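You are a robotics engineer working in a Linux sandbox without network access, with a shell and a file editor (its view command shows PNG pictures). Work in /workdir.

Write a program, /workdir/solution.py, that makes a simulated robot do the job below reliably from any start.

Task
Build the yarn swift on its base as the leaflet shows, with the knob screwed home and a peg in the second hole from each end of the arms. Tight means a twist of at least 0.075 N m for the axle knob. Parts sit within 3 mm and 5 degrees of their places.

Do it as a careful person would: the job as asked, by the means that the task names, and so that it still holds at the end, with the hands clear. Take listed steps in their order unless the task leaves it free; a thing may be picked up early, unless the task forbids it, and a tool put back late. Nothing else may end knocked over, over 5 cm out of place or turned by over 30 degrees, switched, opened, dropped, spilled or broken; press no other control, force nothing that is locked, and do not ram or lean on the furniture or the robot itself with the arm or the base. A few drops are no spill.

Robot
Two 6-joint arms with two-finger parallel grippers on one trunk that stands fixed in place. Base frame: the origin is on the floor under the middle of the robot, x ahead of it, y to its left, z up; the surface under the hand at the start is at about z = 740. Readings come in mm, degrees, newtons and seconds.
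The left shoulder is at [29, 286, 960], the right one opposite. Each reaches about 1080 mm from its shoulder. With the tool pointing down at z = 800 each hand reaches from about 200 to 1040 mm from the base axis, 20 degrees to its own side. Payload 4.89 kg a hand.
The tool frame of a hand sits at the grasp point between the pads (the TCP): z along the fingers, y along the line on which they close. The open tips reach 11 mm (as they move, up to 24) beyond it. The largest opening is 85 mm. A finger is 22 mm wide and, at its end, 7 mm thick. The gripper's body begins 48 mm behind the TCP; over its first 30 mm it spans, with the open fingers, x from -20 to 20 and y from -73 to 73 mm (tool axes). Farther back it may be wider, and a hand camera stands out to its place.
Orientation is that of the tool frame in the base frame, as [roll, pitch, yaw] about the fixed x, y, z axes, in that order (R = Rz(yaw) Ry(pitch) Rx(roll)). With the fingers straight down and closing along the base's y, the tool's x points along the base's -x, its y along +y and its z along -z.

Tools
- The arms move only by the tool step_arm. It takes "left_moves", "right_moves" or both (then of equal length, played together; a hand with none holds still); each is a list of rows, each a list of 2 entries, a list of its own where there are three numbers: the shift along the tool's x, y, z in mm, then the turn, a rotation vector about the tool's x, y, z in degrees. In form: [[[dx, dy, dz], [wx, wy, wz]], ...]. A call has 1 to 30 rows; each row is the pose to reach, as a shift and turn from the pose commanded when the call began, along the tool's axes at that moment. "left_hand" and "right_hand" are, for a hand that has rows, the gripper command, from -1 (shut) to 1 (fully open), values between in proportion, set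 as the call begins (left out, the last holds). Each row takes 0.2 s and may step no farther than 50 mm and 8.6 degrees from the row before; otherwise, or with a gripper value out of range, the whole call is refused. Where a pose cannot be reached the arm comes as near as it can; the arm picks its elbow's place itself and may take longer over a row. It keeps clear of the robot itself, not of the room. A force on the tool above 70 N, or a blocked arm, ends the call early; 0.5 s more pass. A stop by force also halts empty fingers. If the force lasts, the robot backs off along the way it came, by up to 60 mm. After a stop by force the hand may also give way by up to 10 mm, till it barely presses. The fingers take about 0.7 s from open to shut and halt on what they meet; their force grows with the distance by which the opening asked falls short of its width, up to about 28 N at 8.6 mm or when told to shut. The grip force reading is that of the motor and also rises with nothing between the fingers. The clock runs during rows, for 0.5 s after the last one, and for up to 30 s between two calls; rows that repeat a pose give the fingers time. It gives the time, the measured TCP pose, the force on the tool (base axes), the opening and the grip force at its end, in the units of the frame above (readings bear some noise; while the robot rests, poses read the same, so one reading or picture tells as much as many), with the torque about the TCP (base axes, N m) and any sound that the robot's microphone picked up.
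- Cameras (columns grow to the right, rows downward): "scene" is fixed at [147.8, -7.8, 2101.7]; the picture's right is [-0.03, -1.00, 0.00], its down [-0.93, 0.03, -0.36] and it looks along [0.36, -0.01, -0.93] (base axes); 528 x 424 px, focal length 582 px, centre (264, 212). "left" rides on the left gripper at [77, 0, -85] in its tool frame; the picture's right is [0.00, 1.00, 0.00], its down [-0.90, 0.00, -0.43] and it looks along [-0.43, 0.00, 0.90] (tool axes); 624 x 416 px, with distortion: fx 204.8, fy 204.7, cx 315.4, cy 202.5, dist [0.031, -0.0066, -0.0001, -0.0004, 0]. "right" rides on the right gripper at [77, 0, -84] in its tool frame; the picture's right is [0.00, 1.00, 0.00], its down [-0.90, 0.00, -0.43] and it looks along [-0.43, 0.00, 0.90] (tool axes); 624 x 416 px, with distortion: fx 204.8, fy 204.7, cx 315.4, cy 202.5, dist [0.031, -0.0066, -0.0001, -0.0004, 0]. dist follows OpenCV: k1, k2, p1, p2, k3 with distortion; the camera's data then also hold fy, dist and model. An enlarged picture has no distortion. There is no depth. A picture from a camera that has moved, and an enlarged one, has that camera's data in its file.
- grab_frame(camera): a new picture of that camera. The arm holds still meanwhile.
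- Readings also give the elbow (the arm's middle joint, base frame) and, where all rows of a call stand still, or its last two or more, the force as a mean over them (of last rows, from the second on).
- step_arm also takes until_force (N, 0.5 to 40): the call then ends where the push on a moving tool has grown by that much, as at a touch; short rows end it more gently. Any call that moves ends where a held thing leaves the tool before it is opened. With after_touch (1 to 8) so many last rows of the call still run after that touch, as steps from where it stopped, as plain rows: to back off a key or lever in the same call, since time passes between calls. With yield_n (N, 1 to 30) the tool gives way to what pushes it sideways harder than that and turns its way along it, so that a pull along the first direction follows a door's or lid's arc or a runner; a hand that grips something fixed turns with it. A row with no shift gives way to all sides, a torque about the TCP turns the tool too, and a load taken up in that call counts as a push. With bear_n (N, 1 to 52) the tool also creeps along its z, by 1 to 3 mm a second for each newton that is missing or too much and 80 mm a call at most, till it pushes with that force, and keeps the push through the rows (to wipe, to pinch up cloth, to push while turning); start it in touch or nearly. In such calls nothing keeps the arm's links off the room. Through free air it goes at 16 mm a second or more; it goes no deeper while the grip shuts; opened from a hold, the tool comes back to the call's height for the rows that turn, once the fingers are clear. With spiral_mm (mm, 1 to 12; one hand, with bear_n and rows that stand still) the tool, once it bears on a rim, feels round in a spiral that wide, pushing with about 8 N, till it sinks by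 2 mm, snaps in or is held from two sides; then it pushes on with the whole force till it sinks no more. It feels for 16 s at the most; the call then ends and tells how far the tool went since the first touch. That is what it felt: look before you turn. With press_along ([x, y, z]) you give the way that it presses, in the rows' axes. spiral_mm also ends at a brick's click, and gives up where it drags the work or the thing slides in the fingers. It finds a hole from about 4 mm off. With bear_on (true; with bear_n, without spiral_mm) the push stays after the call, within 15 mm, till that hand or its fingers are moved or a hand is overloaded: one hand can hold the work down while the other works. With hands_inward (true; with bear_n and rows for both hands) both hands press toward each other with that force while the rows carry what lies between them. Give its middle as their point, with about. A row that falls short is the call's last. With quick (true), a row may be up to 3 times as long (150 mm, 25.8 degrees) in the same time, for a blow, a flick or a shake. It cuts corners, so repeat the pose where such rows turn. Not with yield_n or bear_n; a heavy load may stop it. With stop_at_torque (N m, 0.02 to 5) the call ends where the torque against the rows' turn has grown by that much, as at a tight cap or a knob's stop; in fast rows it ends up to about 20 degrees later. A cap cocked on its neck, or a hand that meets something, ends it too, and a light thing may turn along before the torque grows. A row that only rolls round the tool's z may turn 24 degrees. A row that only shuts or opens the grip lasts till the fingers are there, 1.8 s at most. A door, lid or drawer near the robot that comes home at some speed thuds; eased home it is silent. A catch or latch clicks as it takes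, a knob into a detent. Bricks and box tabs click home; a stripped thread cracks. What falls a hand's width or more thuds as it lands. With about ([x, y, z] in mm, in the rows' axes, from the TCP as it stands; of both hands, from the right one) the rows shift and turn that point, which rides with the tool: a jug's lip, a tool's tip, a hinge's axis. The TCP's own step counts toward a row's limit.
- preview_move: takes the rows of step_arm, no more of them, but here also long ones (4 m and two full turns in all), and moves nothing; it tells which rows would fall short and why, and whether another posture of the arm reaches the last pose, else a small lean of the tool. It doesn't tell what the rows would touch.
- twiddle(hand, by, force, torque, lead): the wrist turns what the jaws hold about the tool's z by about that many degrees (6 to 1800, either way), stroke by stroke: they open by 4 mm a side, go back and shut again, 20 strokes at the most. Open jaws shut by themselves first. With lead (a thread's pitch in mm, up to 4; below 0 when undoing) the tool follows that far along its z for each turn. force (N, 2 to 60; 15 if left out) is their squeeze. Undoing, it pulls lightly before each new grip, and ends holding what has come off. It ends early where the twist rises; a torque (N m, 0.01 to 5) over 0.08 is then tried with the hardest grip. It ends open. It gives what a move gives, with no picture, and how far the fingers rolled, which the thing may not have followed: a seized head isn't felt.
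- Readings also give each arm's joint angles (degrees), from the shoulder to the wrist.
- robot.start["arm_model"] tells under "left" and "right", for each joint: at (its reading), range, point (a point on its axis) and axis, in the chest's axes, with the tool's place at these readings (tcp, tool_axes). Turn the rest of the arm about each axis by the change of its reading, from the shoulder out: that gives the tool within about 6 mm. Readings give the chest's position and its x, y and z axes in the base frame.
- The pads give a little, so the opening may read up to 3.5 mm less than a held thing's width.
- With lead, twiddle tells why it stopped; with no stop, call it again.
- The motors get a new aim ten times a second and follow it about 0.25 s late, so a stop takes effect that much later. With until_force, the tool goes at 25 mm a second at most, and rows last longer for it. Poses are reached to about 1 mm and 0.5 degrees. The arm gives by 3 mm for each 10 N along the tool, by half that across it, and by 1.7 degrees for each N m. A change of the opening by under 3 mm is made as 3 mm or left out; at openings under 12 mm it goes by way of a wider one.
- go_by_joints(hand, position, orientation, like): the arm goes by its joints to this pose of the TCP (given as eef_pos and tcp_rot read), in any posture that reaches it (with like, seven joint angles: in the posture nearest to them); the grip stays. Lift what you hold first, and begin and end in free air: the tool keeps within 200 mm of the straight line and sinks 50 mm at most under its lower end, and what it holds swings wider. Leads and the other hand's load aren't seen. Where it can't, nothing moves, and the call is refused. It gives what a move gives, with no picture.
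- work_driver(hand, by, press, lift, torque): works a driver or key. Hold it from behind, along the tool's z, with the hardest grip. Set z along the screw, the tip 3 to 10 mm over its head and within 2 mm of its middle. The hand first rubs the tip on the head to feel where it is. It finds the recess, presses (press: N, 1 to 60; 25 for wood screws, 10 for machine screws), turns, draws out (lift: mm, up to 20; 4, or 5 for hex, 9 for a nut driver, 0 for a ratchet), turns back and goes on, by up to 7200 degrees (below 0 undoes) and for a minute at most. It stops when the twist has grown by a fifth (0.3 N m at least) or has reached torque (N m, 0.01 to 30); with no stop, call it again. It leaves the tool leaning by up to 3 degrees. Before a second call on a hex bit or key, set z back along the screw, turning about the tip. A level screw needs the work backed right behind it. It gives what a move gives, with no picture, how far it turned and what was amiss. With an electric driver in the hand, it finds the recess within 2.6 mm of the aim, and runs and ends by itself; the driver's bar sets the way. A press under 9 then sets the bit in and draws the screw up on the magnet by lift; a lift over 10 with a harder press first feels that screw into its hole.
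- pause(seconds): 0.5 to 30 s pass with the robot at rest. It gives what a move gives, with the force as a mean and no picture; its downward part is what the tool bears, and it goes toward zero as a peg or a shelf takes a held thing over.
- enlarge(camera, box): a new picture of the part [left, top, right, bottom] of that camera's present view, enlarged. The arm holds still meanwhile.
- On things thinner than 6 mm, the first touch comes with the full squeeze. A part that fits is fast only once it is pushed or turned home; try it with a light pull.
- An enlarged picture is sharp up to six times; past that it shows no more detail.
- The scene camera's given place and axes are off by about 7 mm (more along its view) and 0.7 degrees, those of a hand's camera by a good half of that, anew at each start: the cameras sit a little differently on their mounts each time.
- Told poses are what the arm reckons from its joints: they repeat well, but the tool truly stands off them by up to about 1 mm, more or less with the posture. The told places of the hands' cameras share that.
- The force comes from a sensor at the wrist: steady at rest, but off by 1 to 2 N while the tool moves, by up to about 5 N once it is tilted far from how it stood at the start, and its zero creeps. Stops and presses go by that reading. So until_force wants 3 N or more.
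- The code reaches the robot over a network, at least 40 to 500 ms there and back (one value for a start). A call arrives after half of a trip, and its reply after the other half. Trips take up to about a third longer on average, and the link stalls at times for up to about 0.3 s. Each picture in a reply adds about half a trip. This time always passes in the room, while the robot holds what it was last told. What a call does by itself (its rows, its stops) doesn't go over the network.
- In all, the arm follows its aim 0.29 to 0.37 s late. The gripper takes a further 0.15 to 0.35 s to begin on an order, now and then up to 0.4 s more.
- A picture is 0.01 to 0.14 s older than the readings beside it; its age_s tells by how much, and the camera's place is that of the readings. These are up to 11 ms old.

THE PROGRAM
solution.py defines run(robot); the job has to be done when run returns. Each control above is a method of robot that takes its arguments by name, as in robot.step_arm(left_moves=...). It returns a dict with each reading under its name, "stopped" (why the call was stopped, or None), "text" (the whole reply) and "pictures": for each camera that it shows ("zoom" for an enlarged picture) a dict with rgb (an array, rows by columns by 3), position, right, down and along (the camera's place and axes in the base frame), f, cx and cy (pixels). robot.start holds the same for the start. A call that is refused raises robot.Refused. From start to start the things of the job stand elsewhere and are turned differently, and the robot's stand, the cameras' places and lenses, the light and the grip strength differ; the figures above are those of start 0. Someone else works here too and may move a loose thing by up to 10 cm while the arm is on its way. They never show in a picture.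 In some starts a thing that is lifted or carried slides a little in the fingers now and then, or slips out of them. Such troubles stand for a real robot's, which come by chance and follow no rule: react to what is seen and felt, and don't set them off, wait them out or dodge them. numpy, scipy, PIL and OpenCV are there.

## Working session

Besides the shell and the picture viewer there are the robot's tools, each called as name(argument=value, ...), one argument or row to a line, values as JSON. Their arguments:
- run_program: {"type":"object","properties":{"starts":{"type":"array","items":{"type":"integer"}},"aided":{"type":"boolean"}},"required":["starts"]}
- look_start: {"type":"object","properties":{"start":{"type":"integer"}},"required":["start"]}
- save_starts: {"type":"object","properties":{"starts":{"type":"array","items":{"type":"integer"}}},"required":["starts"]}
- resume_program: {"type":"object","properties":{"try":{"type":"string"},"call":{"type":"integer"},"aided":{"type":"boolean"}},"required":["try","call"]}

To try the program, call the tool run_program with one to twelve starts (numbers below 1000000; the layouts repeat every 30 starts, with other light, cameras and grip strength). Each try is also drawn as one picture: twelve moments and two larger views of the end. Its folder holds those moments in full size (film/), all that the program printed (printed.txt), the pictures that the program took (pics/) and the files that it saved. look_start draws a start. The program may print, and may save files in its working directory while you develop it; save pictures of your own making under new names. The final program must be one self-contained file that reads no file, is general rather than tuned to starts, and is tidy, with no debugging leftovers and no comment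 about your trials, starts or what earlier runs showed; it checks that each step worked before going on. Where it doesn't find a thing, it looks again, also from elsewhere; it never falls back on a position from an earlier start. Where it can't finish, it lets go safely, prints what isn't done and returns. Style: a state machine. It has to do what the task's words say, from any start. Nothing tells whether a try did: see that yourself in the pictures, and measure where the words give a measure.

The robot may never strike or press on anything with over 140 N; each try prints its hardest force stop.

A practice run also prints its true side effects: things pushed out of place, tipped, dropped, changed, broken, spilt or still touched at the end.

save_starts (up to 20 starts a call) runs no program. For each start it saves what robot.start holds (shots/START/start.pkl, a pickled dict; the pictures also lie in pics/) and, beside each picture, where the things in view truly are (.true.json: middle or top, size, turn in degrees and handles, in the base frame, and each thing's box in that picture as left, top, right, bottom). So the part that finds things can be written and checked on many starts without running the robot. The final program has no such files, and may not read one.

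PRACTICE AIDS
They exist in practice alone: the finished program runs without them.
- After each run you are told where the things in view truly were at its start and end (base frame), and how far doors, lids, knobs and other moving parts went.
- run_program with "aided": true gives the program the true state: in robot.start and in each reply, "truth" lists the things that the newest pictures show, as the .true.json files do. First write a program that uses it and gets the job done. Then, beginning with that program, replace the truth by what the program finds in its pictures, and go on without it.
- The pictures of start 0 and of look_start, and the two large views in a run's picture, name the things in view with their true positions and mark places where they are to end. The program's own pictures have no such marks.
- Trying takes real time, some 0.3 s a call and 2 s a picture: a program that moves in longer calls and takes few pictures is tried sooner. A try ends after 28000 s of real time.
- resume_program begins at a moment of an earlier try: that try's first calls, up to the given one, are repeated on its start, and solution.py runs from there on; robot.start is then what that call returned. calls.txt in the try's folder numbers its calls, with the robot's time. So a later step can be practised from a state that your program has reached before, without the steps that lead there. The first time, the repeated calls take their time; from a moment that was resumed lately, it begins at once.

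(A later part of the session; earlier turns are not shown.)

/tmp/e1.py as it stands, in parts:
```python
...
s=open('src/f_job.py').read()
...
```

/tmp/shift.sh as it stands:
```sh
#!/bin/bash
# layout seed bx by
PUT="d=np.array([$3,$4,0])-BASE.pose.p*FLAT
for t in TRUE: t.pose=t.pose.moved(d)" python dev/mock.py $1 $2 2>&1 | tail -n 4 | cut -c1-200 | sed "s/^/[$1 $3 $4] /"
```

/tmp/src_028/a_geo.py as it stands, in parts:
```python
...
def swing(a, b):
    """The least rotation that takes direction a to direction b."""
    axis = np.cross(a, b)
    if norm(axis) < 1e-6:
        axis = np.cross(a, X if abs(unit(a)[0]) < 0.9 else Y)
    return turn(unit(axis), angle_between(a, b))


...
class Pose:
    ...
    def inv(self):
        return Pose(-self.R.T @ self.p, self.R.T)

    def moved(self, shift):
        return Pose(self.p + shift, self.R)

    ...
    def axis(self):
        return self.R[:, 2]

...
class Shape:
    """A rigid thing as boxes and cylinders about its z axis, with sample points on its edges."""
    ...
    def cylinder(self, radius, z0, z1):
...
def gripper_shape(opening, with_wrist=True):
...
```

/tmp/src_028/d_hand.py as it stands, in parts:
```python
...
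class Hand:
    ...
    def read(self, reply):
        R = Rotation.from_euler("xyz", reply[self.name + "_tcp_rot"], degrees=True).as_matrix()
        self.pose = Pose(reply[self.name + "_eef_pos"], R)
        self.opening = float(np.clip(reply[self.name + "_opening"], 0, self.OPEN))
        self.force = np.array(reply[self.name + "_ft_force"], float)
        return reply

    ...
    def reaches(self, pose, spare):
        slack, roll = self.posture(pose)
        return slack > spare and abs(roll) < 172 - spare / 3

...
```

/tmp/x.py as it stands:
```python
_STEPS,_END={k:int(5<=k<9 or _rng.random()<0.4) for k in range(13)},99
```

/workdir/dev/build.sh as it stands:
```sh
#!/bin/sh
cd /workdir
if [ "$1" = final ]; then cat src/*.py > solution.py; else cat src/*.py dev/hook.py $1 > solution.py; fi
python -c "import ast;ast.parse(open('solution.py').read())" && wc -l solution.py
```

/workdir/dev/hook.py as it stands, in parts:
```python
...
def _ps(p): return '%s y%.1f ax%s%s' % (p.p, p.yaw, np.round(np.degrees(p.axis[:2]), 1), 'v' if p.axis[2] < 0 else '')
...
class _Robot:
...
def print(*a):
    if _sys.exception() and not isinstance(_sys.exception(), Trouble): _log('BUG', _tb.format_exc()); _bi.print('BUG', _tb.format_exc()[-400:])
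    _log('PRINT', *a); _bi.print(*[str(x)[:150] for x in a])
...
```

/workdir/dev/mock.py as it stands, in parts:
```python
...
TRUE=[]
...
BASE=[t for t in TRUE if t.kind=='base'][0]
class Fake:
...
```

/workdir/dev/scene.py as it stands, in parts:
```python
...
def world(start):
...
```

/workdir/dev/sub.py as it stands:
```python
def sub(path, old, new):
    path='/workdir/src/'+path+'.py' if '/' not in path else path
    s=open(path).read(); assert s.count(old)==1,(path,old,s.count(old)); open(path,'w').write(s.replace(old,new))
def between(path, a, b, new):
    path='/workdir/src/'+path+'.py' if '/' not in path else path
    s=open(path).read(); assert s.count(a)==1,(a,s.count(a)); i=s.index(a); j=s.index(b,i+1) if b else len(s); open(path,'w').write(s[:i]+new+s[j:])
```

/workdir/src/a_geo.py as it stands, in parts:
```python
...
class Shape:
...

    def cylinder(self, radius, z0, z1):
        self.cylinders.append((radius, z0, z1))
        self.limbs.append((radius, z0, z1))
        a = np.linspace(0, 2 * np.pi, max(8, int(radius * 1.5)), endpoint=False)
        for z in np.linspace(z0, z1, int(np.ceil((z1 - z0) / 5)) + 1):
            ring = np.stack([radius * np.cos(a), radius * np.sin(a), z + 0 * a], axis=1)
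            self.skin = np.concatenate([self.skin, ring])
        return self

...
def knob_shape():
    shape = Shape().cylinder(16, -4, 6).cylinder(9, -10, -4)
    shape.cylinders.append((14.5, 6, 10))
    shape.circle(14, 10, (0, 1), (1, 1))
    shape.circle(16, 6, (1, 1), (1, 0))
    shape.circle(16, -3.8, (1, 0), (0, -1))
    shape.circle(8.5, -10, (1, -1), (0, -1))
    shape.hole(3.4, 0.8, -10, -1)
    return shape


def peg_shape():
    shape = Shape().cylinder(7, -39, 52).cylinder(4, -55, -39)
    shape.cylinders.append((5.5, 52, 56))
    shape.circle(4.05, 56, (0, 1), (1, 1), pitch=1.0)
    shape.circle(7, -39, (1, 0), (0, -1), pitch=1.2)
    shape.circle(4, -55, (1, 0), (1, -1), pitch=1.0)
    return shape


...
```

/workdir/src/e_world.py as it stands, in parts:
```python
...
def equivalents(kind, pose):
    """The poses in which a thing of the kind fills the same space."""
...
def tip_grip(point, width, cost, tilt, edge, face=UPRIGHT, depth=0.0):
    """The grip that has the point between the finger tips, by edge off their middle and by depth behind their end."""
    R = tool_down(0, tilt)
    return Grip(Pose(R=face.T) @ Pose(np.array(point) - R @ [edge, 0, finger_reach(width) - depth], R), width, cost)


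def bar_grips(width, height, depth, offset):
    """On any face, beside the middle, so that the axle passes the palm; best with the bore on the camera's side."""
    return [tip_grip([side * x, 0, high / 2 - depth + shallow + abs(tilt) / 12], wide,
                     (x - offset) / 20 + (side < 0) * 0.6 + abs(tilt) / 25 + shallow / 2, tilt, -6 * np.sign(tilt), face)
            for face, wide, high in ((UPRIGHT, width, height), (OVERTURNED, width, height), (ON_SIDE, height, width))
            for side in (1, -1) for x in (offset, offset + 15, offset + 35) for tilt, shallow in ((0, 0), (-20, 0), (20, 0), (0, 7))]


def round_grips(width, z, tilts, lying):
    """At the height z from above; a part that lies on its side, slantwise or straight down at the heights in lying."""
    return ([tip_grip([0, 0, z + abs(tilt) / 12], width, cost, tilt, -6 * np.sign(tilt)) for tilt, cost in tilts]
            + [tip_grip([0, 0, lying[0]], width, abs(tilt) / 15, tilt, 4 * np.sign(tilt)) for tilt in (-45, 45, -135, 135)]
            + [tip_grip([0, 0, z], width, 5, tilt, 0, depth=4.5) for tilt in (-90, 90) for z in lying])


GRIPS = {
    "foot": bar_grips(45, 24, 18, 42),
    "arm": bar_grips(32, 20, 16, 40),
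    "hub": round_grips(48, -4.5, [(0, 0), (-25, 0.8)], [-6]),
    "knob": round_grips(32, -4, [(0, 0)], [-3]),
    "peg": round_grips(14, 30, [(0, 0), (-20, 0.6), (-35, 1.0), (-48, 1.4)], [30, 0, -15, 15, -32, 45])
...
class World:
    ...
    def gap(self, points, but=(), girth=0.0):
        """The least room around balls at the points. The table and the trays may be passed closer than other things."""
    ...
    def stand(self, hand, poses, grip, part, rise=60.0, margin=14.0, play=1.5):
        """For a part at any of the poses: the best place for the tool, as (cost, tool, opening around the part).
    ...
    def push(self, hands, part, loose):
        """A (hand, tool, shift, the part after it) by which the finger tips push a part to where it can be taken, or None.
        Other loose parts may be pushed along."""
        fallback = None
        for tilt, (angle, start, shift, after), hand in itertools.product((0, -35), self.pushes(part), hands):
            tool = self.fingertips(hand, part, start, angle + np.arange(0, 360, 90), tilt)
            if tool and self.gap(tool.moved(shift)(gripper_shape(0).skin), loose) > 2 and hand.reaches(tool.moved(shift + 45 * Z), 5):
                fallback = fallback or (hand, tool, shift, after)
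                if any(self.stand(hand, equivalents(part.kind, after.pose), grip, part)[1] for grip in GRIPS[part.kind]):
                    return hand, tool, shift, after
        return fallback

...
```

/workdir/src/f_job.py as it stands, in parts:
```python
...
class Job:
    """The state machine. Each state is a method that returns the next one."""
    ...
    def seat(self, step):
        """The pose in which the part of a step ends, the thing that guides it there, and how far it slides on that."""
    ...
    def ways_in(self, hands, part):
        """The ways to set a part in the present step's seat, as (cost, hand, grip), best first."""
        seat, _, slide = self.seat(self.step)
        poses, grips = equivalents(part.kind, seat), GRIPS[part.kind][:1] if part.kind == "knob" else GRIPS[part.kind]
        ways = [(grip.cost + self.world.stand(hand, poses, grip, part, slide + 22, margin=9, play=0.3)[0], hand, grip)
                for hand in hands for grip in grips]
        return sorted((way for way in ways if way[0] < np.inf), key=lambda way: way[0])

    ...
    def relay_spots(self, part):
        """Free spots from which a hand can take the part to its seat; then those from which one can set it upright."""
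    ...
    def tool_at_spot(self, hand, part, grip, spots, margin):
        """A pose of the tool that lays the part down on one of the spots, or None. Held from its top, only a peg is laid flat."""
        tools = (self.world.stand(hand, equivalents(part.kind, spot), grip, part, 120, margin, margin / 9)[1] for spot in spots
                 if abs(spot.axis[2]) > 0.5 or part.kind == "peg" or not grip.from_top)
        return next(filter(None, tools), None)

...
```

```bash
cd /workdir; (/tmp/shift.sh 13 5 850 100 > /tmp/m1.txt 2>&1 & /tmp/shift.sh 15 6 802 -100 > /tmp/m2.txt 2>&1; wait); cat /tmp/m1.txt /tmp/m2.txt; cat dev/x_drop.py /tmp/x.py > /tmp/y.py; dev/build.sh /tmp/y.py; export STEPS="{0:1,1:1,3:1,4:1,5:1,6:1,7:1,8:1,10:1,12:1}"; (LIMIT=430 python dev/mock.py 13 3 > /tmp/m1.txt 2>&1 & LIMIT=430 python dev/mock.py 15 7 > /tmp/m2.txt 2>&1; wait); tail -n 25 /tmp/m1.txt /tmp/m2.txt
```

```text
[13 850 100] The yarn swift is built.
[13 850 100] 13 5 cpu 96 collisions 0 unreachable 0 set_down 1 turn 1 hand_over 0 push 0
[15 802 -100] The yarn swift is built.
[15 802 -100] 15 6 cpu 79 collisions 0 unreachable 0 set_down 0 turn 1 hand_over 0 push 0
1975 solution.py
==> /tmp/m1.txt <==
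  File "solution.py", line 1900, in g
  File "solution.py", line 1351, in plan_relay
  File "solution.py", line 1372, in tool_at_spot
  File "solution.py", line 1370, in <genexpr>
  File "solution.py", line 969, in stand
  File "solution.py", line 934, in gap
  File "solution.py", line 189, in distance
    return sqrt(add.reduce(s, axis=axis, keepdims=keepdims))
  File "/workdir/dev/mock.py", line 4, in _alarm
    import traceback; traceback.print_stack(limit=9); raise KeyboardInterrupt
BUG e-packages/numpy/linalg/_linalg.py", line 2829, in norm
    return sqrt(add.reduce(s, axis=axis, keepdims=keepdims))
                ~~~~~~~~~~^^^^^^^^^^^^^^^^^^^^^^^^^^^^^^^^^
  File "/workdir/dev/mock.py", line 4, in _alarm
    import traceback; traceback.print_stack(limit=9); raise KeyboardInterrupt
                                                      ^^^^^^^^^^^^^^^^^^^^^^^
KeyboardInterrupt

END OF TEST
13 3 cpu 429 collisions 0 unreachable 0 set_down 7 turn 1 hand_over 0 push 0

==> /tmp/m2.txt <==
  File "solution.py", line 1372, in tool_at_spot
  File "solution.py", line 1370, in <genexpr>
  File "solution.py", line 1365, in relay_spots
  File "solution.py", line 1365, in <genexpr>
  File "solution.py", line 969, in stand
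  File "solution.py", line 934, in gap
  File "solution.py", line 189, in distance
    return umr_maximum(a, axis, None, out, keepdims, initial, where)
  File "/workdir/dev/mock.py", line 4, in _alarm
    import traceback; traceback.print_stack(limit=9); raise KeyboardInterrupt
    return umr_maximum(a, axis, None, out, keepdims, initial, where)
  File "/workdir/dev/mock.py", line 4, in _alarm
    import traceback; traceback.print_stack(limit=9); raise KeyboardInterrupt
                                                      ^^^^^^^^^^^^^^^^^^^^^^^
KeyboardInterrupt

END OF TEST
15 7 cpu 429 collisions 0 unreachable 0 set_down 14 turn 0 hand_over 0 push 0
```

```bash
cd /workdir; for f in /tmp/mock/log_13_3.txt /tmp/mock/log_15_7.txt; do echo $f; grep -n "==\|LANDS\|DROP\|plan \|PRINT" $f | grep -v "inspect\|grasp\|align\|insert\|release\|check\|recover" | cut -c1-130 | tail -n 45; done
```

```text
/tmp/mock/log_13_3.txt
60:[130 163s] == hub choose right pic 46
63:[136 175s]   plan left hub [ 650.03 -224.54  765.8 ] y55.2 ax[0. 0.] grip 0
77:[158 203s] == lower arm choose left pic 55
80:[162 207s]   plan left arm [805. 438. 758.] y5.0 ax[0. 0.] grip 0
94:[184 231s] == upper arm choose left pic 64
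97:[188 236s]   plan left arm [799. 500. 758.] y5.0 ax[ 0. -0.]v grip 24
103:[196 244s]   LANDS arm [827.57 539.75 758.3 ] y77.9 ax[0. 0.]v
104:[198 247s]   DROP upper arm [830.77 434.81 847.98]
105:[198 247s] PRINT upper arm: dropped
107:[200 250s] == upper arm search left pic 68
115:[216 265s] == upper arm choose left pic 76
118:[220 268s]   plan left arm [827.57 539.75 758.3 ] y77.9 ax[0. 0.]v grip 24
133:[242 295s] == knob choose left pic 85
136:[247 304s]   plan right knob [ 658. -309.  758.] y0.0 ax[0. 0.] grip 0
141:[254 315s] == knob set_down right pic 89
143:[259 325s] == knob choose right pic 89
146:[264 335s]   plan left knob [641.05 -56.56 750.  ] y90.0 ax[-0. -0.] grip 0
152:[273 347s]   LANDS knob [663.5  -39.23 746.3 ] y65.5 ax[ 0. -0.]v
153:[275 350s]   DROP knob [689.38 -18.39 869.84]
154:[275 350s] PRINT knob: dropped
156:[277 353s] == knob search left pic 93
166:[294 375s] == knob choose right pic 101
169:[298 378s] == knob choose right pic 103
170:[298 378s] == knob turn_arms right pic 103
174:[307 393s] == knob remeasure right pic 104
181:[311 398s] == knob choose right pic 106
184:[315 405s]   plan right knob [663.5  -39.23 746.3 ] y65.5 ax[ 0. -0.]v grip 4
189:[323 418s] == knob set_down right pic 110
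191:[328 429s] == knob choose right pic 110
194:[332 434s]   plan right knob [676.05 -56.56 756.  ] y0.0 ax[-0.  57.3] grip 5
199:[340 448s] == knob set_down right pic 114
201:[345 457s] == knob choose right pic 114
204:[352 474s]   plan left knob [711.05  13.44 756.  ] y90.0 ax[-57.3  -0. ]v grip 6
209:[359 486s] == knob set_down left pic 118
211:[364 493s] == knob choose left pic 118
214:[368 496s]   plan left knob [676.06  13.44 756.  ] y90.0 ax[-57.3   0. ]v grip 6
219:[375 504s] == knob set_down left pic 122
221:[380 511s] == knob choose left pic 122
224:[384 519s]   plan left knob [711.05  13.44 756.  ] y90.0 ax[-57.3   0. ] grip 6
229:[391 531s] == knob set_down left pic 126
231:[396 538s] == knob choose left pic 126
234:[400 541s]   plan left knob [676.06  13.44 756.  ] y90.0 ax[-57.3   0. ]v grip 6
239:[407 548s] == knob set_down left pic 130
241:[412 555s] == knob choose left pic 130
264:[416 563s] PRINT END OF TEST
/tmp/mock/log_15_7.txt
152:[275 336s]   LANDS knob [ 664.37 -214.28  754.3 ] y-21.5 ax[-0. -0.]v
153:[277 338s]   DROP knob [748.15 -34.79 860.92]
154:[277 338s] PRINT knob: dropped
156:[279 341s] == knob search left pic 94
166:[296 361s] == knob choose right pic 102
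169:[300 363s]   plan right knob [ 664.37 -214.28  754.3 ] y-21.5 ax[-0. -0.]v grip 3
174:[307 372s] == knob set_down right pic 106
176:[312 382s] == knob choose right pic 106
179:[316 386s]   plan right knob [ 667.62 -150.    764.  ] y0.0 ax[ 0.  57.3] grip 5
184:[323 394s] == knob set_down right pic 110
186:[329 406s] == knob choose right pic 110
189:[333 409s]   plan right knob [737.62 -80.   756.  ] y-180.0 ax[ -0.  -57.3] grip 6
194:[341 421s] == knob set_down right pic 114
196:[346 427s] == knob choose right pic 114
199:[350 432s]   plan right knob [772.62 -80.   756.  ] y-180.0 ax[ -0.  -57.3] grip 6
204:[357 440s] == knob set_down right pic 118
206:[362 447s] == knob choose right pic 118
209:[366 450s]   plan right knob [807.62 -80.   756.  ] y180.0 ax[ -0.  -57.3] grip 6
214:[373 458s] == knob set_down right pic 122
216:[378 465s] == knob choose right pic 122
219:[382 469s]   plan right knob [772.62 -80.   756.  ] y-180.0 ax[  0.  -57.3]v grip 6
224:[389 478s] == knob set_down right pic 126
226:[394 484s] == knob choose right pic 126
229:[398 487s]   plan right knob [807.62 -80.   756.  ] y180.0 ax[ -0.  -57.3]v grip 6
234:[405 495s] == knob set_down right pic 130
236:[410 502s] == knob choose right pic 130
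239:[414 506s]   plan right knob [772.62 -80.   756.  ] y180.0 ax[  0.  -57.3]v grip 6
244:[421 515s] == knob set_down right pic 134
246:[426 521s] == knob choose right pic 134
249:[430 525s]   plan right knob [807.62 -80.   756.  ] y180.0 ax[ -0.  -57.3]v grip 6
254:[437 533s] == knob set_down right pic 138
256:[442 539s] == knob choose right pic 138
259:[446 543s]   plan right knob [772.62 -80.   756.  ] y180.0 ax[ -0.  -57.3]v grip 6
264:[453 552s] == knob set_down right pic 142
266:[458 558s] == knob choose right pic 142
269:[462 562s]   plan right knob [807.62 -80.   756.  ] y180.0 ax[ -0.  -57.3]v grip 6
274:[469 570s] == knob set_down right pic 146
276:[474 576s] == knob choose right pic 146
279:[478 580s]   plan right knob [772.62 -80.   756.  ] y180.0 ax[  0.  -57.3]v grip 6
284:[485 589s] == knob set_down right pic 150
286:[490 596s] == knob choose right pic 150
289:[494 599s]   plan right knob [807.62 -80.   756.  ] y180.0 ax[  0.  -57.3]v grip 6
294:[501 607s] == knob set_down right pic 154
296:[506 613s] == knob choose right pic 154
320:[510 618s] PRINT END OF TEST
```

```bash
cd /workdir; dev/build.sh; cat > /tmp/dbg.py <<'EOF'
job=Job(_Robot(Fake())); _ST['job']=job
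job.world.things=TRUE; job.base=BASE; job.surveyed=True
K=lambda k:[t for t in TRUE if t.kind==k]
for st,t in enumerate([K('foot')[0],K('hub')[0],K('arm')[0],K('arm')[1]]):
    t.pose=job.seat(st)[0]; job.built[st]=t
kn=K('knob')[0]
print('ways',[(round(c,1),h.name,GRIPS['knob'].index(g)) for c,h,g in job.ways_in(job.hands,kn)])
for P in (Pose([667.62,-150,764],swing(Z,Y)),Pose([772.62,-80,756],swing(Z,-Y)),Pose([676,-56,756],swing(Z,Y))):
    kn.pose=P; t0=time.time()
    spots=list(job.relay_spots(kn)); up=[s for s in spots if s.axis[2]>.5]; print(len(spots),len(up),time.time()-t0,[s.p for s in up[:4]])
    for h in job.hands:
        for n,g in enumerate(GRIPS['knob']):
            c=job.world.stand(h,equivalents('knob',P),g,kn)[0]
            if c<np.inf:
                t=job.tool_at_spot(h,kn,g,spots,14); print('  ',h.name,n,round(c+g.cost,1),t and _ps(t@g.tool.inv()))
g=GRIPS['knob'][1]
for g in GRIPS['knob'][1:3]: print('lowest',g.tool(gripper_shape(32).skin)[:,2].min(), g.tool(gripper_shape(50).skin)[:,2].min())
sys.exit()
EOF
PUT="$(cat /tmp/dbg.py)" python dev/mock.py 15 99
```

```text
1947 solution.py
ways [(np.float64(0.5), 'left', 0)]
80 39 14.591721057891846 [array([632.62,  25.  , 750.  ]), array([632.62,  60.  , 750.  ]), array([ 667.62, -185.  ,  758.  ]), array([ 667.62, -220.  ,  758.  ])]
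   left 1 5.8 None
   left 5 5.6 [737.62 -80.   756.  ] y-69.5 ax[ -0.  -57.3]
   left 6 5.1 [737.62 -80.   756.  ] y31.6 ax[ -0.  -57.3]
   right 1 5.3 None
   right 3 10.1 [ 667.62 -185.    764.  ] y180.0 ax[57.3  0. ]
   right 4 10.0 [ 667.62 -185.    764.  ] y175.3 ax[ 0.  57.3]
   right 5 5.2 [737.62 -80.   756.  ] y-69.5 ax[ -0.  -57.3]
   right 6 5.4 [737.62 -80.   756.  ] y31.6 ax[ -0.  -57.3]
78 39 14.184491157531738 [array([632.62,  25.  , 750.  ]), array([632.62,  60.  , 750.  ]), array([632.62, 165.  , 750.  ]), array([ 667.62, -185.  ,  758.  ])]
   left 5 5.2 [807.62 -80.   756.  ] y-0.0 ax[ -0.  -57.3]
   left 6 5.5 [807.62 -80.   756.  ] y180.0 ax[ -0.  -57.3]
   right 1 4.1 None
   right 2 4.0 None
   right 5 5.4 [807.62 -80.   756.  ] y-69.5 ax[ -0.  -57.3]
   right 6 5.2 [807.62 -80.   756.  ] y31.6 ax[ -0.  -57.3]
82 39 20.705028295516968 [array([632.62,  25.  , 750.  ]), array([632.62,  60.  , 750.  ]), array([632.62, 165.  , 750.  ]), array([ 667.62, -185.  ,  758.  ])]
   right 3 10.0 [ 667.62 -150.    764.  ] y-90.0 ax[ 0.  57.3]
   right 4 10.1 [ 667.62 -150.    764.  ] y175.3 ax[ 0.  57.3]
lowest -13.606601717798211 -11.869356715276405
lowest -13.606601717798211 -11.869356715276405
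```

```bash
cd /workdir; cat > /tmp/e2.py <<'EOF'
exec(open('dev/sub.py').read())
between('e_world','def round_grips(','class World:','''def top_grips(width, z, tilts):
    """For a round part that stands: from above down to the height z, with any of the (tilt, cost)."""
    return [tip_grip([0, 0, z + abs(tilt) / 12], width, cost, tilt, -6 * np.sign(tilt)) for tilt, cost in tilts]


def side_grips(width, z, cost, tilt, edge=0.0, depth=0.0):
    """For a round part that lies on its side: from either side, at an angle of tilt to its axis."""
    return [tip_grip([0, 0, z], width, cost, side * tilt, side * edge, depth=depth) for side in (-1, 1)]


GRIPS = {
    "foot": bar_grips(45, 24, 18, 42),
    "arm": bar_grips(32, 20, 16, 40),
    "hub": top_grips(48, -4.5, [(0, 0), (-25, 0.8)]) + side_grips(48, -6, 3, 45, -4) + side_grips(48, 0, 9, 90, depth=4.5),
    "knob": top_grips(32, -4, [(0, 0)]) + side_grips(32, -3, 3, 45, -4) + side_grips(32, 1, 9, 90, depth=4.5)
    + side_grips(32, 3.5, 10, 135, 4),
    "peg": top_grips(14, 30, [(0, 0), (-20, 0.6), (-35, 1.0), (-48, 1.4)]) + side_grips(14, 30, 3, 45, 4)
    + [grip for z in (30, 0, -15, 15, -32, 45) for grip in side_grips(14, z, 5, 90, depth=4.5)]
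    + side_grips(8, -50, 6, 90, depth=4.5) + side_grips(14, 30, 9, 135, 4),
    "rest": top_grips(38, -4, [(30, 0), (-30, 0.3), (42, 0.6), (-42, 0.9)]) + side_grips(38, -3, 3, 45, -4)
    + side_grips(38, 0, 9, 90, depth=4.5),
}


''')
EOF
python /tmp/e2.py; dev/build.sh;  PUT="$(cat /tmp/dbg.py)" python dev/mock.py 15 99
```

```text
1953 solution.py
ways [(np.float64(0.5), 'left', 0)]
78 39 15.356387615203857 [array([632.62,  25.  , 750.  ]), array([632.62,  60.  , 750.  ]), array([ 667.62, -185.  ,  758.  ]), array([ 667.62, -220.  ,  758.  ])]
   left 3 9.6 [737.62 -80.   756.  ] y-69.5 ax[ -0.  -57.3]
   left 4 9.1 [737.62 -80.   756.  ] y31.6 ax[ -0.  -57.3]
   right 3 9.2 [737.62 -80.   756.  ] y-69.5 ax[ -0.  -57.3]
   right 4 9.4 [737.62 -80.   756.  ] y31.6 ax[ -0.  -57.3]
   right 5 11.1 [ 667.62 -185.    764.  ] y180.0 ax[57.3  0. ]
   right 6 11.0 [ 667.62 -185.    764.  ] y175.3 ax[ 0.  57.3]
75 39 14.244657754898071 [array([632.62,  25.  , 750.  ]), array([632.62,  60.  , 750.  ]), array([632.62, 165.  , 750.  ]), array([ 667.62, -185.  ,  758.  ])]
   left 3 9.2 [807.62 -80.   756.  ] y-0.0 ax[ -0.  -57.3]
   left 4 9.6 [807.62 -80.   756.  ] y180.0 ax[ -0.  -57.3]
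   right 1 4.1 [632.62  25.   750.  ] y30.0 ax[-0. -0.]
   right 2 4.1 [632.62  25.   750.  ] y90.0 ax[-0. -0.]
   right 3 9.4 [807.62 -80.   756.  ] y-69.5 ax[ -0.  -57.3]
   right 4 9.2 [807.62 -80.   756.  ] y31.6 ax[ -0.  -57.3]
79 39 14.686760425567627 [array([632.62,  25.  , 750.  ]), array([632.62,  60.  , 750.  ]), array([632.62, 165.  , 750.  ]), array([ 667.62, -185.  ,  758.  ])]
   right 5 11.0 [ 667.62 -185.    764.  ] y180.0 ax[57.3  0. ]
   right 6 11.1 [ 667.62 -185.    764.  ] y175.3 ax[ 0.  57.3]
lowest -7.94974746830583 -6.2125024657840235
lowest -7.94974746830583 -6.2125024657840235
```

```bash
cd /workdir; dev/build.sh /tmp/y.py; export STEPS="{0:1,1:1,3:1,4:1,5:1,6:1,7:1,8:1,10:1,12:1}"; (LIMIT=550 python dev/mock.py 13 3 > /tmp/m1.txt 2>&1 & LIMIT=550 python dev/mock.py 15 7 > /tmp/m2.txt 2>&1; wait); tail -n 5 /tmp/m1.txt /tmp/m2.txt; cat > /tmp/show.sh <<'EOF'
#!/bin/bash
for f in "$@"; do echo $f; grep "LANDS\|plan \|PRINT\|COLL\|UNRE\|push\|turn_arms\|hand_over\|rethink\|BUG" /tmp/mock/log_$f.txt | grep -v "dropped" | sed 's/^\[[0-9 s]*\] *//; s/  */ /g' | cut -c1-100 | uniq | paste -sd'|' ; done
EOF
chmod +x /tmp/show.sh; /tmp/show.sh 13_3 15_7
```

```text
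1981 solution.py
==> /tmp/m1.txt <==
knob: no hand gets at the part
knob: no hand gets at the part
knob: no hand gets at the part
Not done: knob, peg 1, peg 2, peg 3, peg 4, yarn rest 1, yarn rest 2, yarn rest 3, yarn rest 4
13 3 cpu 270 collisions 3 unreachable 0 set_down 1 turn 0 hand_over 0 push 6

==> /tmp/m2.txt <==
The yarn swift is built.
15 7 cpu 315 collisions 8 unreachable 0 set_down 5 turn 2 hand_over 0 push 10
13_3
plan left foot [780. 333. 762.] y-6.0 ax[0. 0.] grip 0|LANDS foot [791.96 260.49 752.3 ] y172.4 ax[0. 0.]|plan left foot [791.96 260.49 752.3 ] y172.4 ax[0. 0.] grip 12|plan left hub [ 664. -234. 765.] y79.0 ax[0. 0.] grip 0|LANDS hub [ 650.03 -224.54 765.8 ] y55.2 ax[0. 0.]|plan left hub [ 650.03 -224.54 765.8 ] y55.2 ax[0. 0.] grip 0|plan left arm [805. 438. 758.] y5.0 ax[0. 0.] grip 0|plan left arm [799. 500. 758.] y5.0 ax[ 0. -0.]v grip 24|LANDS arm [827.57 539.75 758.3 ] y77.9 ax[0. 0.]v|plan left arm [827.57 539.75 758.3 ] y77.9 ax[0. 0.]v grip 24|plan right knob [ 658. -309. 758.] y0.0 ax[0. 0.] grip 0|plan left knob [641.05 -56.56 750. ] y90.0 ax[-0. -0.] grip 0|LANDS knob [663.5 -39.23 746.3 ] y65.5 ax[ 0. -0.]v|== knob push right pic 103|COLLISION push arm -4|== knob push left pic 113|== knob push left pic 123|== knob rethink left pic 133|PRINT knob: no hand gets at the part|== knob rethink left pic 137|PRINT knob: no hand gets at the part|== knob rethink left pic 141|PRINT knob: no hand gets at the part|== knob rethink left pic 145|PRINT knob: no hand gets at the part|PRINT Not done: knob, peg 1, peg 2, peg 3, peg 4, yarn rest 1, yarn rest 2, yarn rest 3, yarn rest 4
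15_7
plan left foot [751. 362. 760.] y-7.0 ax[0. 0.] grip 0|LANDS foot [615.04 114.52 752.3 ] y-137.8 ax[ 0. -0.]|plan left foot [615.04 114.52 752.3 ] y-137.8 ax[ 0. -0.] grip 0|plan left hub [ 665. -195. 765.] y-105.0 ax[0. 0.] grip 0|LANDS hub [ 663.37 -193.83 765.8 ] y47.2 ax[0. 0.]|plan left hub [ 663.37 -193.83 765.8 ] y47.2 ax[0. 0.] grip 0|plan left arm [799. 423. 758.] y-7.0 ax[0. 0.] grip 0|plan left arm [807. 486. 758.] y-7.0 ax[-0. -0.]v grip 24|LANDS arm [722.77 274.11 750.3 ] y-14.4 ax[ 0. -0.]v|plan left arm [722.77 274.11 750.3 ] y-14.4 ax[ 0. -0.]v grip 24|plan right knob [ 702. -303. 758.] y0.0 ax[0. 0.] grip 0|plan left knob [ 667.62 -185. 758. ] y15.0 ax[0. 0.] grip 0|LANDS knob [ 664.37 -214.28 754.3 ] y-21.5 ax[-0. -0.]v|== knob push right pic 104|plan right knob [ 618.37 -214.28 754.3 ] y-21.5 ax[-0. -0.]v grip 6|plan right knob [ 667.62 -185. 764. ] y90.0 ax[57.3 -0. ]v grip 1|plan left knob [632.62 25. 750. ] y60.0 ax[ 0. -0.] grip 0|plan right peg [ 897. -289. 807.] y-90.0 ax[0. 0.] grip 3|LANDS peg [ 854.2 -237.53 755.3 ] y-86.2 ax[ 3.8 -57.2]|plan right peg [ 897. -243. 807.] y-90.0 ax[0. 0.] grip 3|plan right peg [ 897. -197. 807.] y-90.0 ax[0. 0.] grip 1|LANDS peg [871.35 -32.7 747.3 ] y67.2 ax[22.2 52.8]|plan right peg [ 897. -151. 807.] y-90.0 ax[0. 0.] grip 1|== peg 3 turn_arms right pic 178|plan right peg [871.35 -32.7 747.3 ] y67.2 ax[22.2 52.8] grip 14|plan left peg [667.62 25. 747. ] y-131.4 ax[-57.3 0. ] grip 5|LANDS peg [671.16 19.35 747.3 ] y-147.6 ax[-48.4 -30.7]|plan left peg [671.16 19.35 747.3 ] y-147.6 ax[-48.4 -30.7] grip 5|== peg 4 push left pic 206|COLLISION push rest -2|COLLISION push rest -3|COLLISION push rest -6|plan right peg [ 846.09 -197.36 755.3 ] y-104.0 ax[-13.9 -55.6] grip 4|LANDS peg [ 850.23 -242.38 755.3 ] y94.9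 ax[-4.9 57.1]|plan right peg [ 850.23 -242.38 755.3 ] y94.9 ax[-4.9 57.1] grip 6|plan right peg [ 667.62 -220. 755. ] y-3.9 ax[ 0. 57.3] grip 4|plan left rest [ 754. -180. 755.] y-90.0 ax[0. 0.] grip 3|plan right rest [ 754. -260. 755.] y-90.0 ax[0. 0.] grip 3|LANDS rest [ 751.69 -211.08 755.3 ] y76.8 ax[0. 0.]|plan right rest [ 751.69 -211.08 755.3 ] y76.8 ax[0. 0.] grip 3|plan right rest [ 822. -260. 755.] y-90.0 ax[0. 0.] grip 3|plan right rest [ 822. -180. 755.] y-90.0 ax[0. 0.] grip 3|LANDS rest [857.36 -68.31 747.3 ] y114.6 ax[0. 0.]|plan right rest [857.36 -68.31 747.3 ] y114.6 ax[0. 0.] grip 3|== last look turn_arms right pic 318|PRINT The yarn swift is built.
```

```bash
cd /workdir; cat > /tmp/e3.py <<'EOF'
exec(open('dev/sub.py').read())
sub('a_geo','''    def cylinder(self, radius, z0, z1):
        self.cylinders.append((radius, z0, z1))
        self.limbs.append((radius, z0, z1))
''','''    def cylinder(self, radius, z0, z1, straight=True):
        """One that is not straight stands for a rounded end; its sides are not looked for."""
        self.cylinders.append((radius, z0, z1))
        self.limbs += [(radius, z0, z1)] * straight
''')
sub('a_geo','''    shape = Shape().cylinder(16, -4, 6).cylinder(9, -10, -4)
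    shape.cylinders.append((14.5, 6, 10))
''','''    shape = Shape().cylinder(16, -4, 6).cylinder(9, -10, -4).cylinder(14.5, 6, 10, straight=False)
''')
sub('a_geo','''    shape = Shape().cylinder(7, -39, 52).cylinder(4, -55, -39)
    shape.cylinders.append((5.5, 52, 56))
''','''    shape = Shape().cylinder(7, -39, 52).cylinder(4, -55, -39).cylinder(5.5, 52, 56, straight=False)
''')
sub('e_world','''            if tool and self.gap(tool.moved(shift)(gripper_shape(0).skin), loose) > 2 and hand.reaches(tool.moved(shift + 45 * Z), 5):
''','''            if tool and hand.reaches(tool.moved(shift + 45 * Z), 5) and all(
                    self.gap(tool.moved(share * shift)(gripper_shape(0).skin), loose) > 2 for share in (1, 0.7, 0.35)):
''')
EOF
python /tmp/e3.py; dev/build.sh /tmp/y.py; export STEPS="{0:1,1:1,3:1,4:1,5:1,6:1,7:1,8:1,10:1,12:1}"; (LIMIT=550 python dev/mock.py 13 3 > /tmp/m1.txt 2>&1 & STEPS="{4:3}" LIMIT=550 python dev/mock.py 5 8 > /tmp/m2.txt 2>&1; wait); tail -n 5 /tmp/m1.txt /tmp/m2.txt; /tmp/show.sh 13_3 5_8 | sed 's/plan \(left\|right\) \(rest\|foot\|arm\|hub\)[^|]*|//g'
```

```text
1981 solution.py
==> /tmp/m1.txt <==
peg 4: no hand gets at the part
peg 4: no hand gets at the part
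peg 4: no hand gets at the part
Not done: peg 4, yarn rest 1, yarn rest 2, yarn rest 3, yarn rest 4
13 3 cpu 353 collisions 0 unreachable 0 set_down 5 turn 1 hand_over 0 push 7

==> /tmp/m2.txt <==
The yarn swift is built.
5 8 cpu 99 collisions 0 unreachable 0 set_down 0 turn 1 hand_over 0 push 0
13_3
LANDS foot [791.96 260.49 752.3 ] y172.4 ax[0. 0.]|LANDS hub [ 650.03 -224.54 765.8 ] y55.2 ax[0. 0.]|LANDS arm [827.57 539.75 758.3 ] y77.9 ax[0. 0.]v|plan right knob [ 658. -309. 758.] y0.0 ax[0. 0.] grip 0|plan left knob [641.05 -56.56 750. ] y90.0 ax[-0. 0.] grip 0|LANDS knob [663.5 -39.24 750.3 ] y65.5 ax[ 0. -0.]v|== knob turn_arms right pic 103|plan right knob [663.5 -39.24 750.3 ] y65.5 ax[ 0. -0.]v grip 6|plan right knob [676.05 -56.56 756. ] y180.0 ax[ -0. -57.3]v grip 2|plan left knob [676.05 13.44 750. ] y-45.0 ax[ 0. -0.] grip 0|plan right peg [ 887. -282. 807.] y-86.0 ax[0. 0.] grip 2|LANDS peg [ 954.25 -274.91 747.3 ] y-78.3 ax[ 11.6 -56.1]|plan left peg [ 878. -144. 807.] y-86.0 ax[0. 0.] grip 2|plan right peg [ 884. -236. 807.] y-86.0 ax[0. 0.] grip 2|LANDS peg [ 890.93 -345.14 747.3 ] y170.7 ax[-56.5 9.2]|plan right peg [ 881. -190. 807.] y-86.0 ax[0. 0.] grip 2|plan right peg [ 890.93 -345.14 747.3 ] y170.7 ax[-56.5 9.2] grip 15|plan right peg [676.05 -21.56 747. ] y-93.9 ax[ -0. -57.3] grip 4|LANDS peg [643.7 -0.07 747.3 ] y105.2 ax[-15. 55.3]|plan left peg [643.7 -0.07 747.3 ] y105.2 ax[-15. 55.3] grip 15|plan left peg [676.05 13.44 747. ] y-1.0 ax[-57.3 0. ]v grip 5|== peg 4 push left pic 198|plan right peg [ 968.85 -302.09 747.3 ] y-105.9 ax[-15.7 -55.1] grip 4|LANDS peg [ 957.65 -186.23 747.3 ] y108.3 ax[-18. 54.4]|== peg 4 push right pic 220|== peg 4 push right pic 230|== peg 4 push right pic 240|== peg 4 push right pic 250|== peg 4 push right pic 260|==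 peg 4 push right pic 270|== peg 4 rethink left pic 280|PRINT peg 4: no hand gets at the part|== peg 4 rethink left pic 284|PRINT peg 4: no hand gets at the part|== peg 4 rethink left pic 288|PRINT peg 4: no hand gets at the part|== peg 4 rethink left pic 292|PRINT peg 4: no hand gets at the part|PRINT Not done: peg 4, yarn rest 1, yarn rest 2, yarn rest 3, yarn rest 4
5_8
plan right knob [ 579. -384. 758.] y0.0 ax[0. 0.] grip 0|LANDS knob [ 606.25 -354.82 758.3 ] y157.6 ax[0. 0.]|plan right knob [ 606.25 -354.82 758.3 ] y157.6 ax[0. 0.] grip 0|LANDS knob [ 604.95 -310.9 758.3 ] y152.3 ax[0. 0.]|plan right knob [ 604.95 -310.9 758.3 ] y152.3 ax[0. 0.] grip 0|LANDS knob [ 612.7 -360.08 758.3 ] y-127.1 ax[0. 0.]|plan right knob [ 612.7 -360.08 758.3 ] y-127.1 ax[0. 0.] grip 0|plan right peg [ 781. -283. 807.] y-81.0 ax[0. 0.] grip 1|plan right peg [ 788. -328. 807.] y-81.0 ax[0. 0.] grip 0|plan right peg [ 773. -237. 807.] y-81.0 ax[0. 0.] grip 0|plan right peg [ 795. -373. 807.] y-81.0 ax[0. 0.] grip 0|== last look turn_arms right pic 174|PRINT The yarn swift is built.
```

```bash
cd /workdir; grep -A400 "LANDS peg \[ 957.65" /tmp/mock/log_13_3.txt | grep "suspects\|step_arm" | cut -c1-170 | head -30; grep "leaflet\|stock" /tmp/mock/log_13_3.txt | cut -c1-900 | head -3
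```

```text
[639 818s]   suspects peg [ 957.65 -186.23  747.3 ] y108.3 ax[-18.   54.4] TRUTH []
[655 833s]   . step_arm {'until_force': 5} [973.57, -258.67, 771.67] F [0, 0, 0] T [0, 0, 0] op 0.0  
[656 836s]   . step_arm {'until_force': 12} [940.3, -226.9, 771.67] F [0, 0, 0] T [0, 0, 0] op 0.0  
[665 847s]   suspects peg [ 939.76 -149.37  747.3 ] y91.5 ax[-1.5 57.3] TRUTH []
[681 861s]   . step_arm {'until_force': 5} [939.91, -223.16, 771.68] F [0, 0, 0] T [0, 0, 0] op 0.0  
[682 865s]   . step_arm {'until_force': 12} [960.47, -182.01, 771.68] F [0, 0, 0] T [0, 0, 0] op 0.0  
[691 875s]   suspects peg [ 944.13 -108.63  747.3 ] y108.3 ax[-18.   54.4] TRUTH []
[707 890s]   . step_arm {'until_force': 5} [960.05, -181.07, 771.67] F [0, 0, 0] T [0, 0, 0] op 0.0  
[708 894s]   . step_arm {'until_force': 12} [926.78, -149.3, 771.67] F [0, 0, 0] T [0, 0, 0] op 0.0  
[717 904s]   suspects peg [926.23 -71.77 747.3 ] y91.5 ax[-1.5 57.3] TRUTH []
[733 918s]   . step_arm {'until_force': 5} [926.38, -145.56, 771.68] F [0, 0, 0] T [0, 0, 0] op 0.0  
[734 922s]   . step_arm {'until_force': 12} [946.94, -104.41, 771.68] F [0, 0, 0] T [0, 0, 0] op 0.0  
[743 932s]   suspects peg [930.6  -31.04 747.3 ] y108.3 ax[-18.   54.4] TRUTH []
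[759 948s]   . step_arm {'until_force': 5} [942.88, -103.72, 771.67] F [0, 0, 0] T [0, 0, 0] op 0.0  
[760 951s]   . step_arm {'until_force': 12} [967.04, -64.57, 771.67] F [0, 0, 0] T [0, 0, 0] op 0.0  
[769 961s]   suspects peg [929.67  -0.2  747.3 ] y135.9 ax[-41.1  39.9] TRUTH []
[786 984s]   . step_arm {'until_force': 5} [974.15, -58.96, 771.67] F [0, 0, 0] T [0, 0, 0] op 0.0  
[787 987s]   . step_arm {'until_force': 12} [977.48, -13.08, 771.67] F [0, 0, 0] T [0, 0, 0] op 0.0  
[796 997s]   suspects peg [914.58  26.72 747.3 ] y163.4 ax[-54.9  16.4] TRUTH []
[22 29s]   leaflet ['[1017.   60.  740.] y-8.7 ax[-49.    7.5]']
[38 56s] == cross foot take_stock right pic 13
[47 68s]   stock foot [780. 333. 762.] y-6.0 ax[0. 0.]; arm [805. 438. 758.] y5.0 ax[0. 0.]; arm [799. 500. 758.] y5.0 ax[ 0. -0.]v; hub [ 664. -234.  765.] y79.0 ax[0. 0.]; knob [ 658. -309.  758.] y0.0 ax[0. 0.]; peg [ 878. -144.  807.] y-86.0 ax[0. 0.]; peg [ 881. -190.  807.] y-86.0 ax[0. 0.]; peg [ 884. -236.  807.] y-86.0 ax[0. 0.]; peg [ 887. -282.  807.] y-86.0 ax[0. 0.]; rest [ 707. -160.  755.] y-172.0 ax[0. 0.]; rest [ 742. -262.  755.] y-86.0 ax[0. 0.]; rest [ 805. -178.  755.] y-86.0 ax[0. 0.]; rest [ 807. -246.  755.] y85.0 ax[0. 0.]; arm tray [805. 433. 748.] y5.0 ax[0. 0.]; fittings tray [ 768. -221.  748.] y4.0 ax[0. 0.]
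```

```bash
cd /workdir; echo '_STEPS,_END={k:int(k==4 or _rng.random()<(0.5 if 5<=k<9 else 0.15)) for k in range(13)},99' > /tmp/x.py; cat dev/x_drop.py /tmp/x.py > /tmp/y.py; dev/build.sh /tmp/y.py
```

```text
1981 solution.py
```

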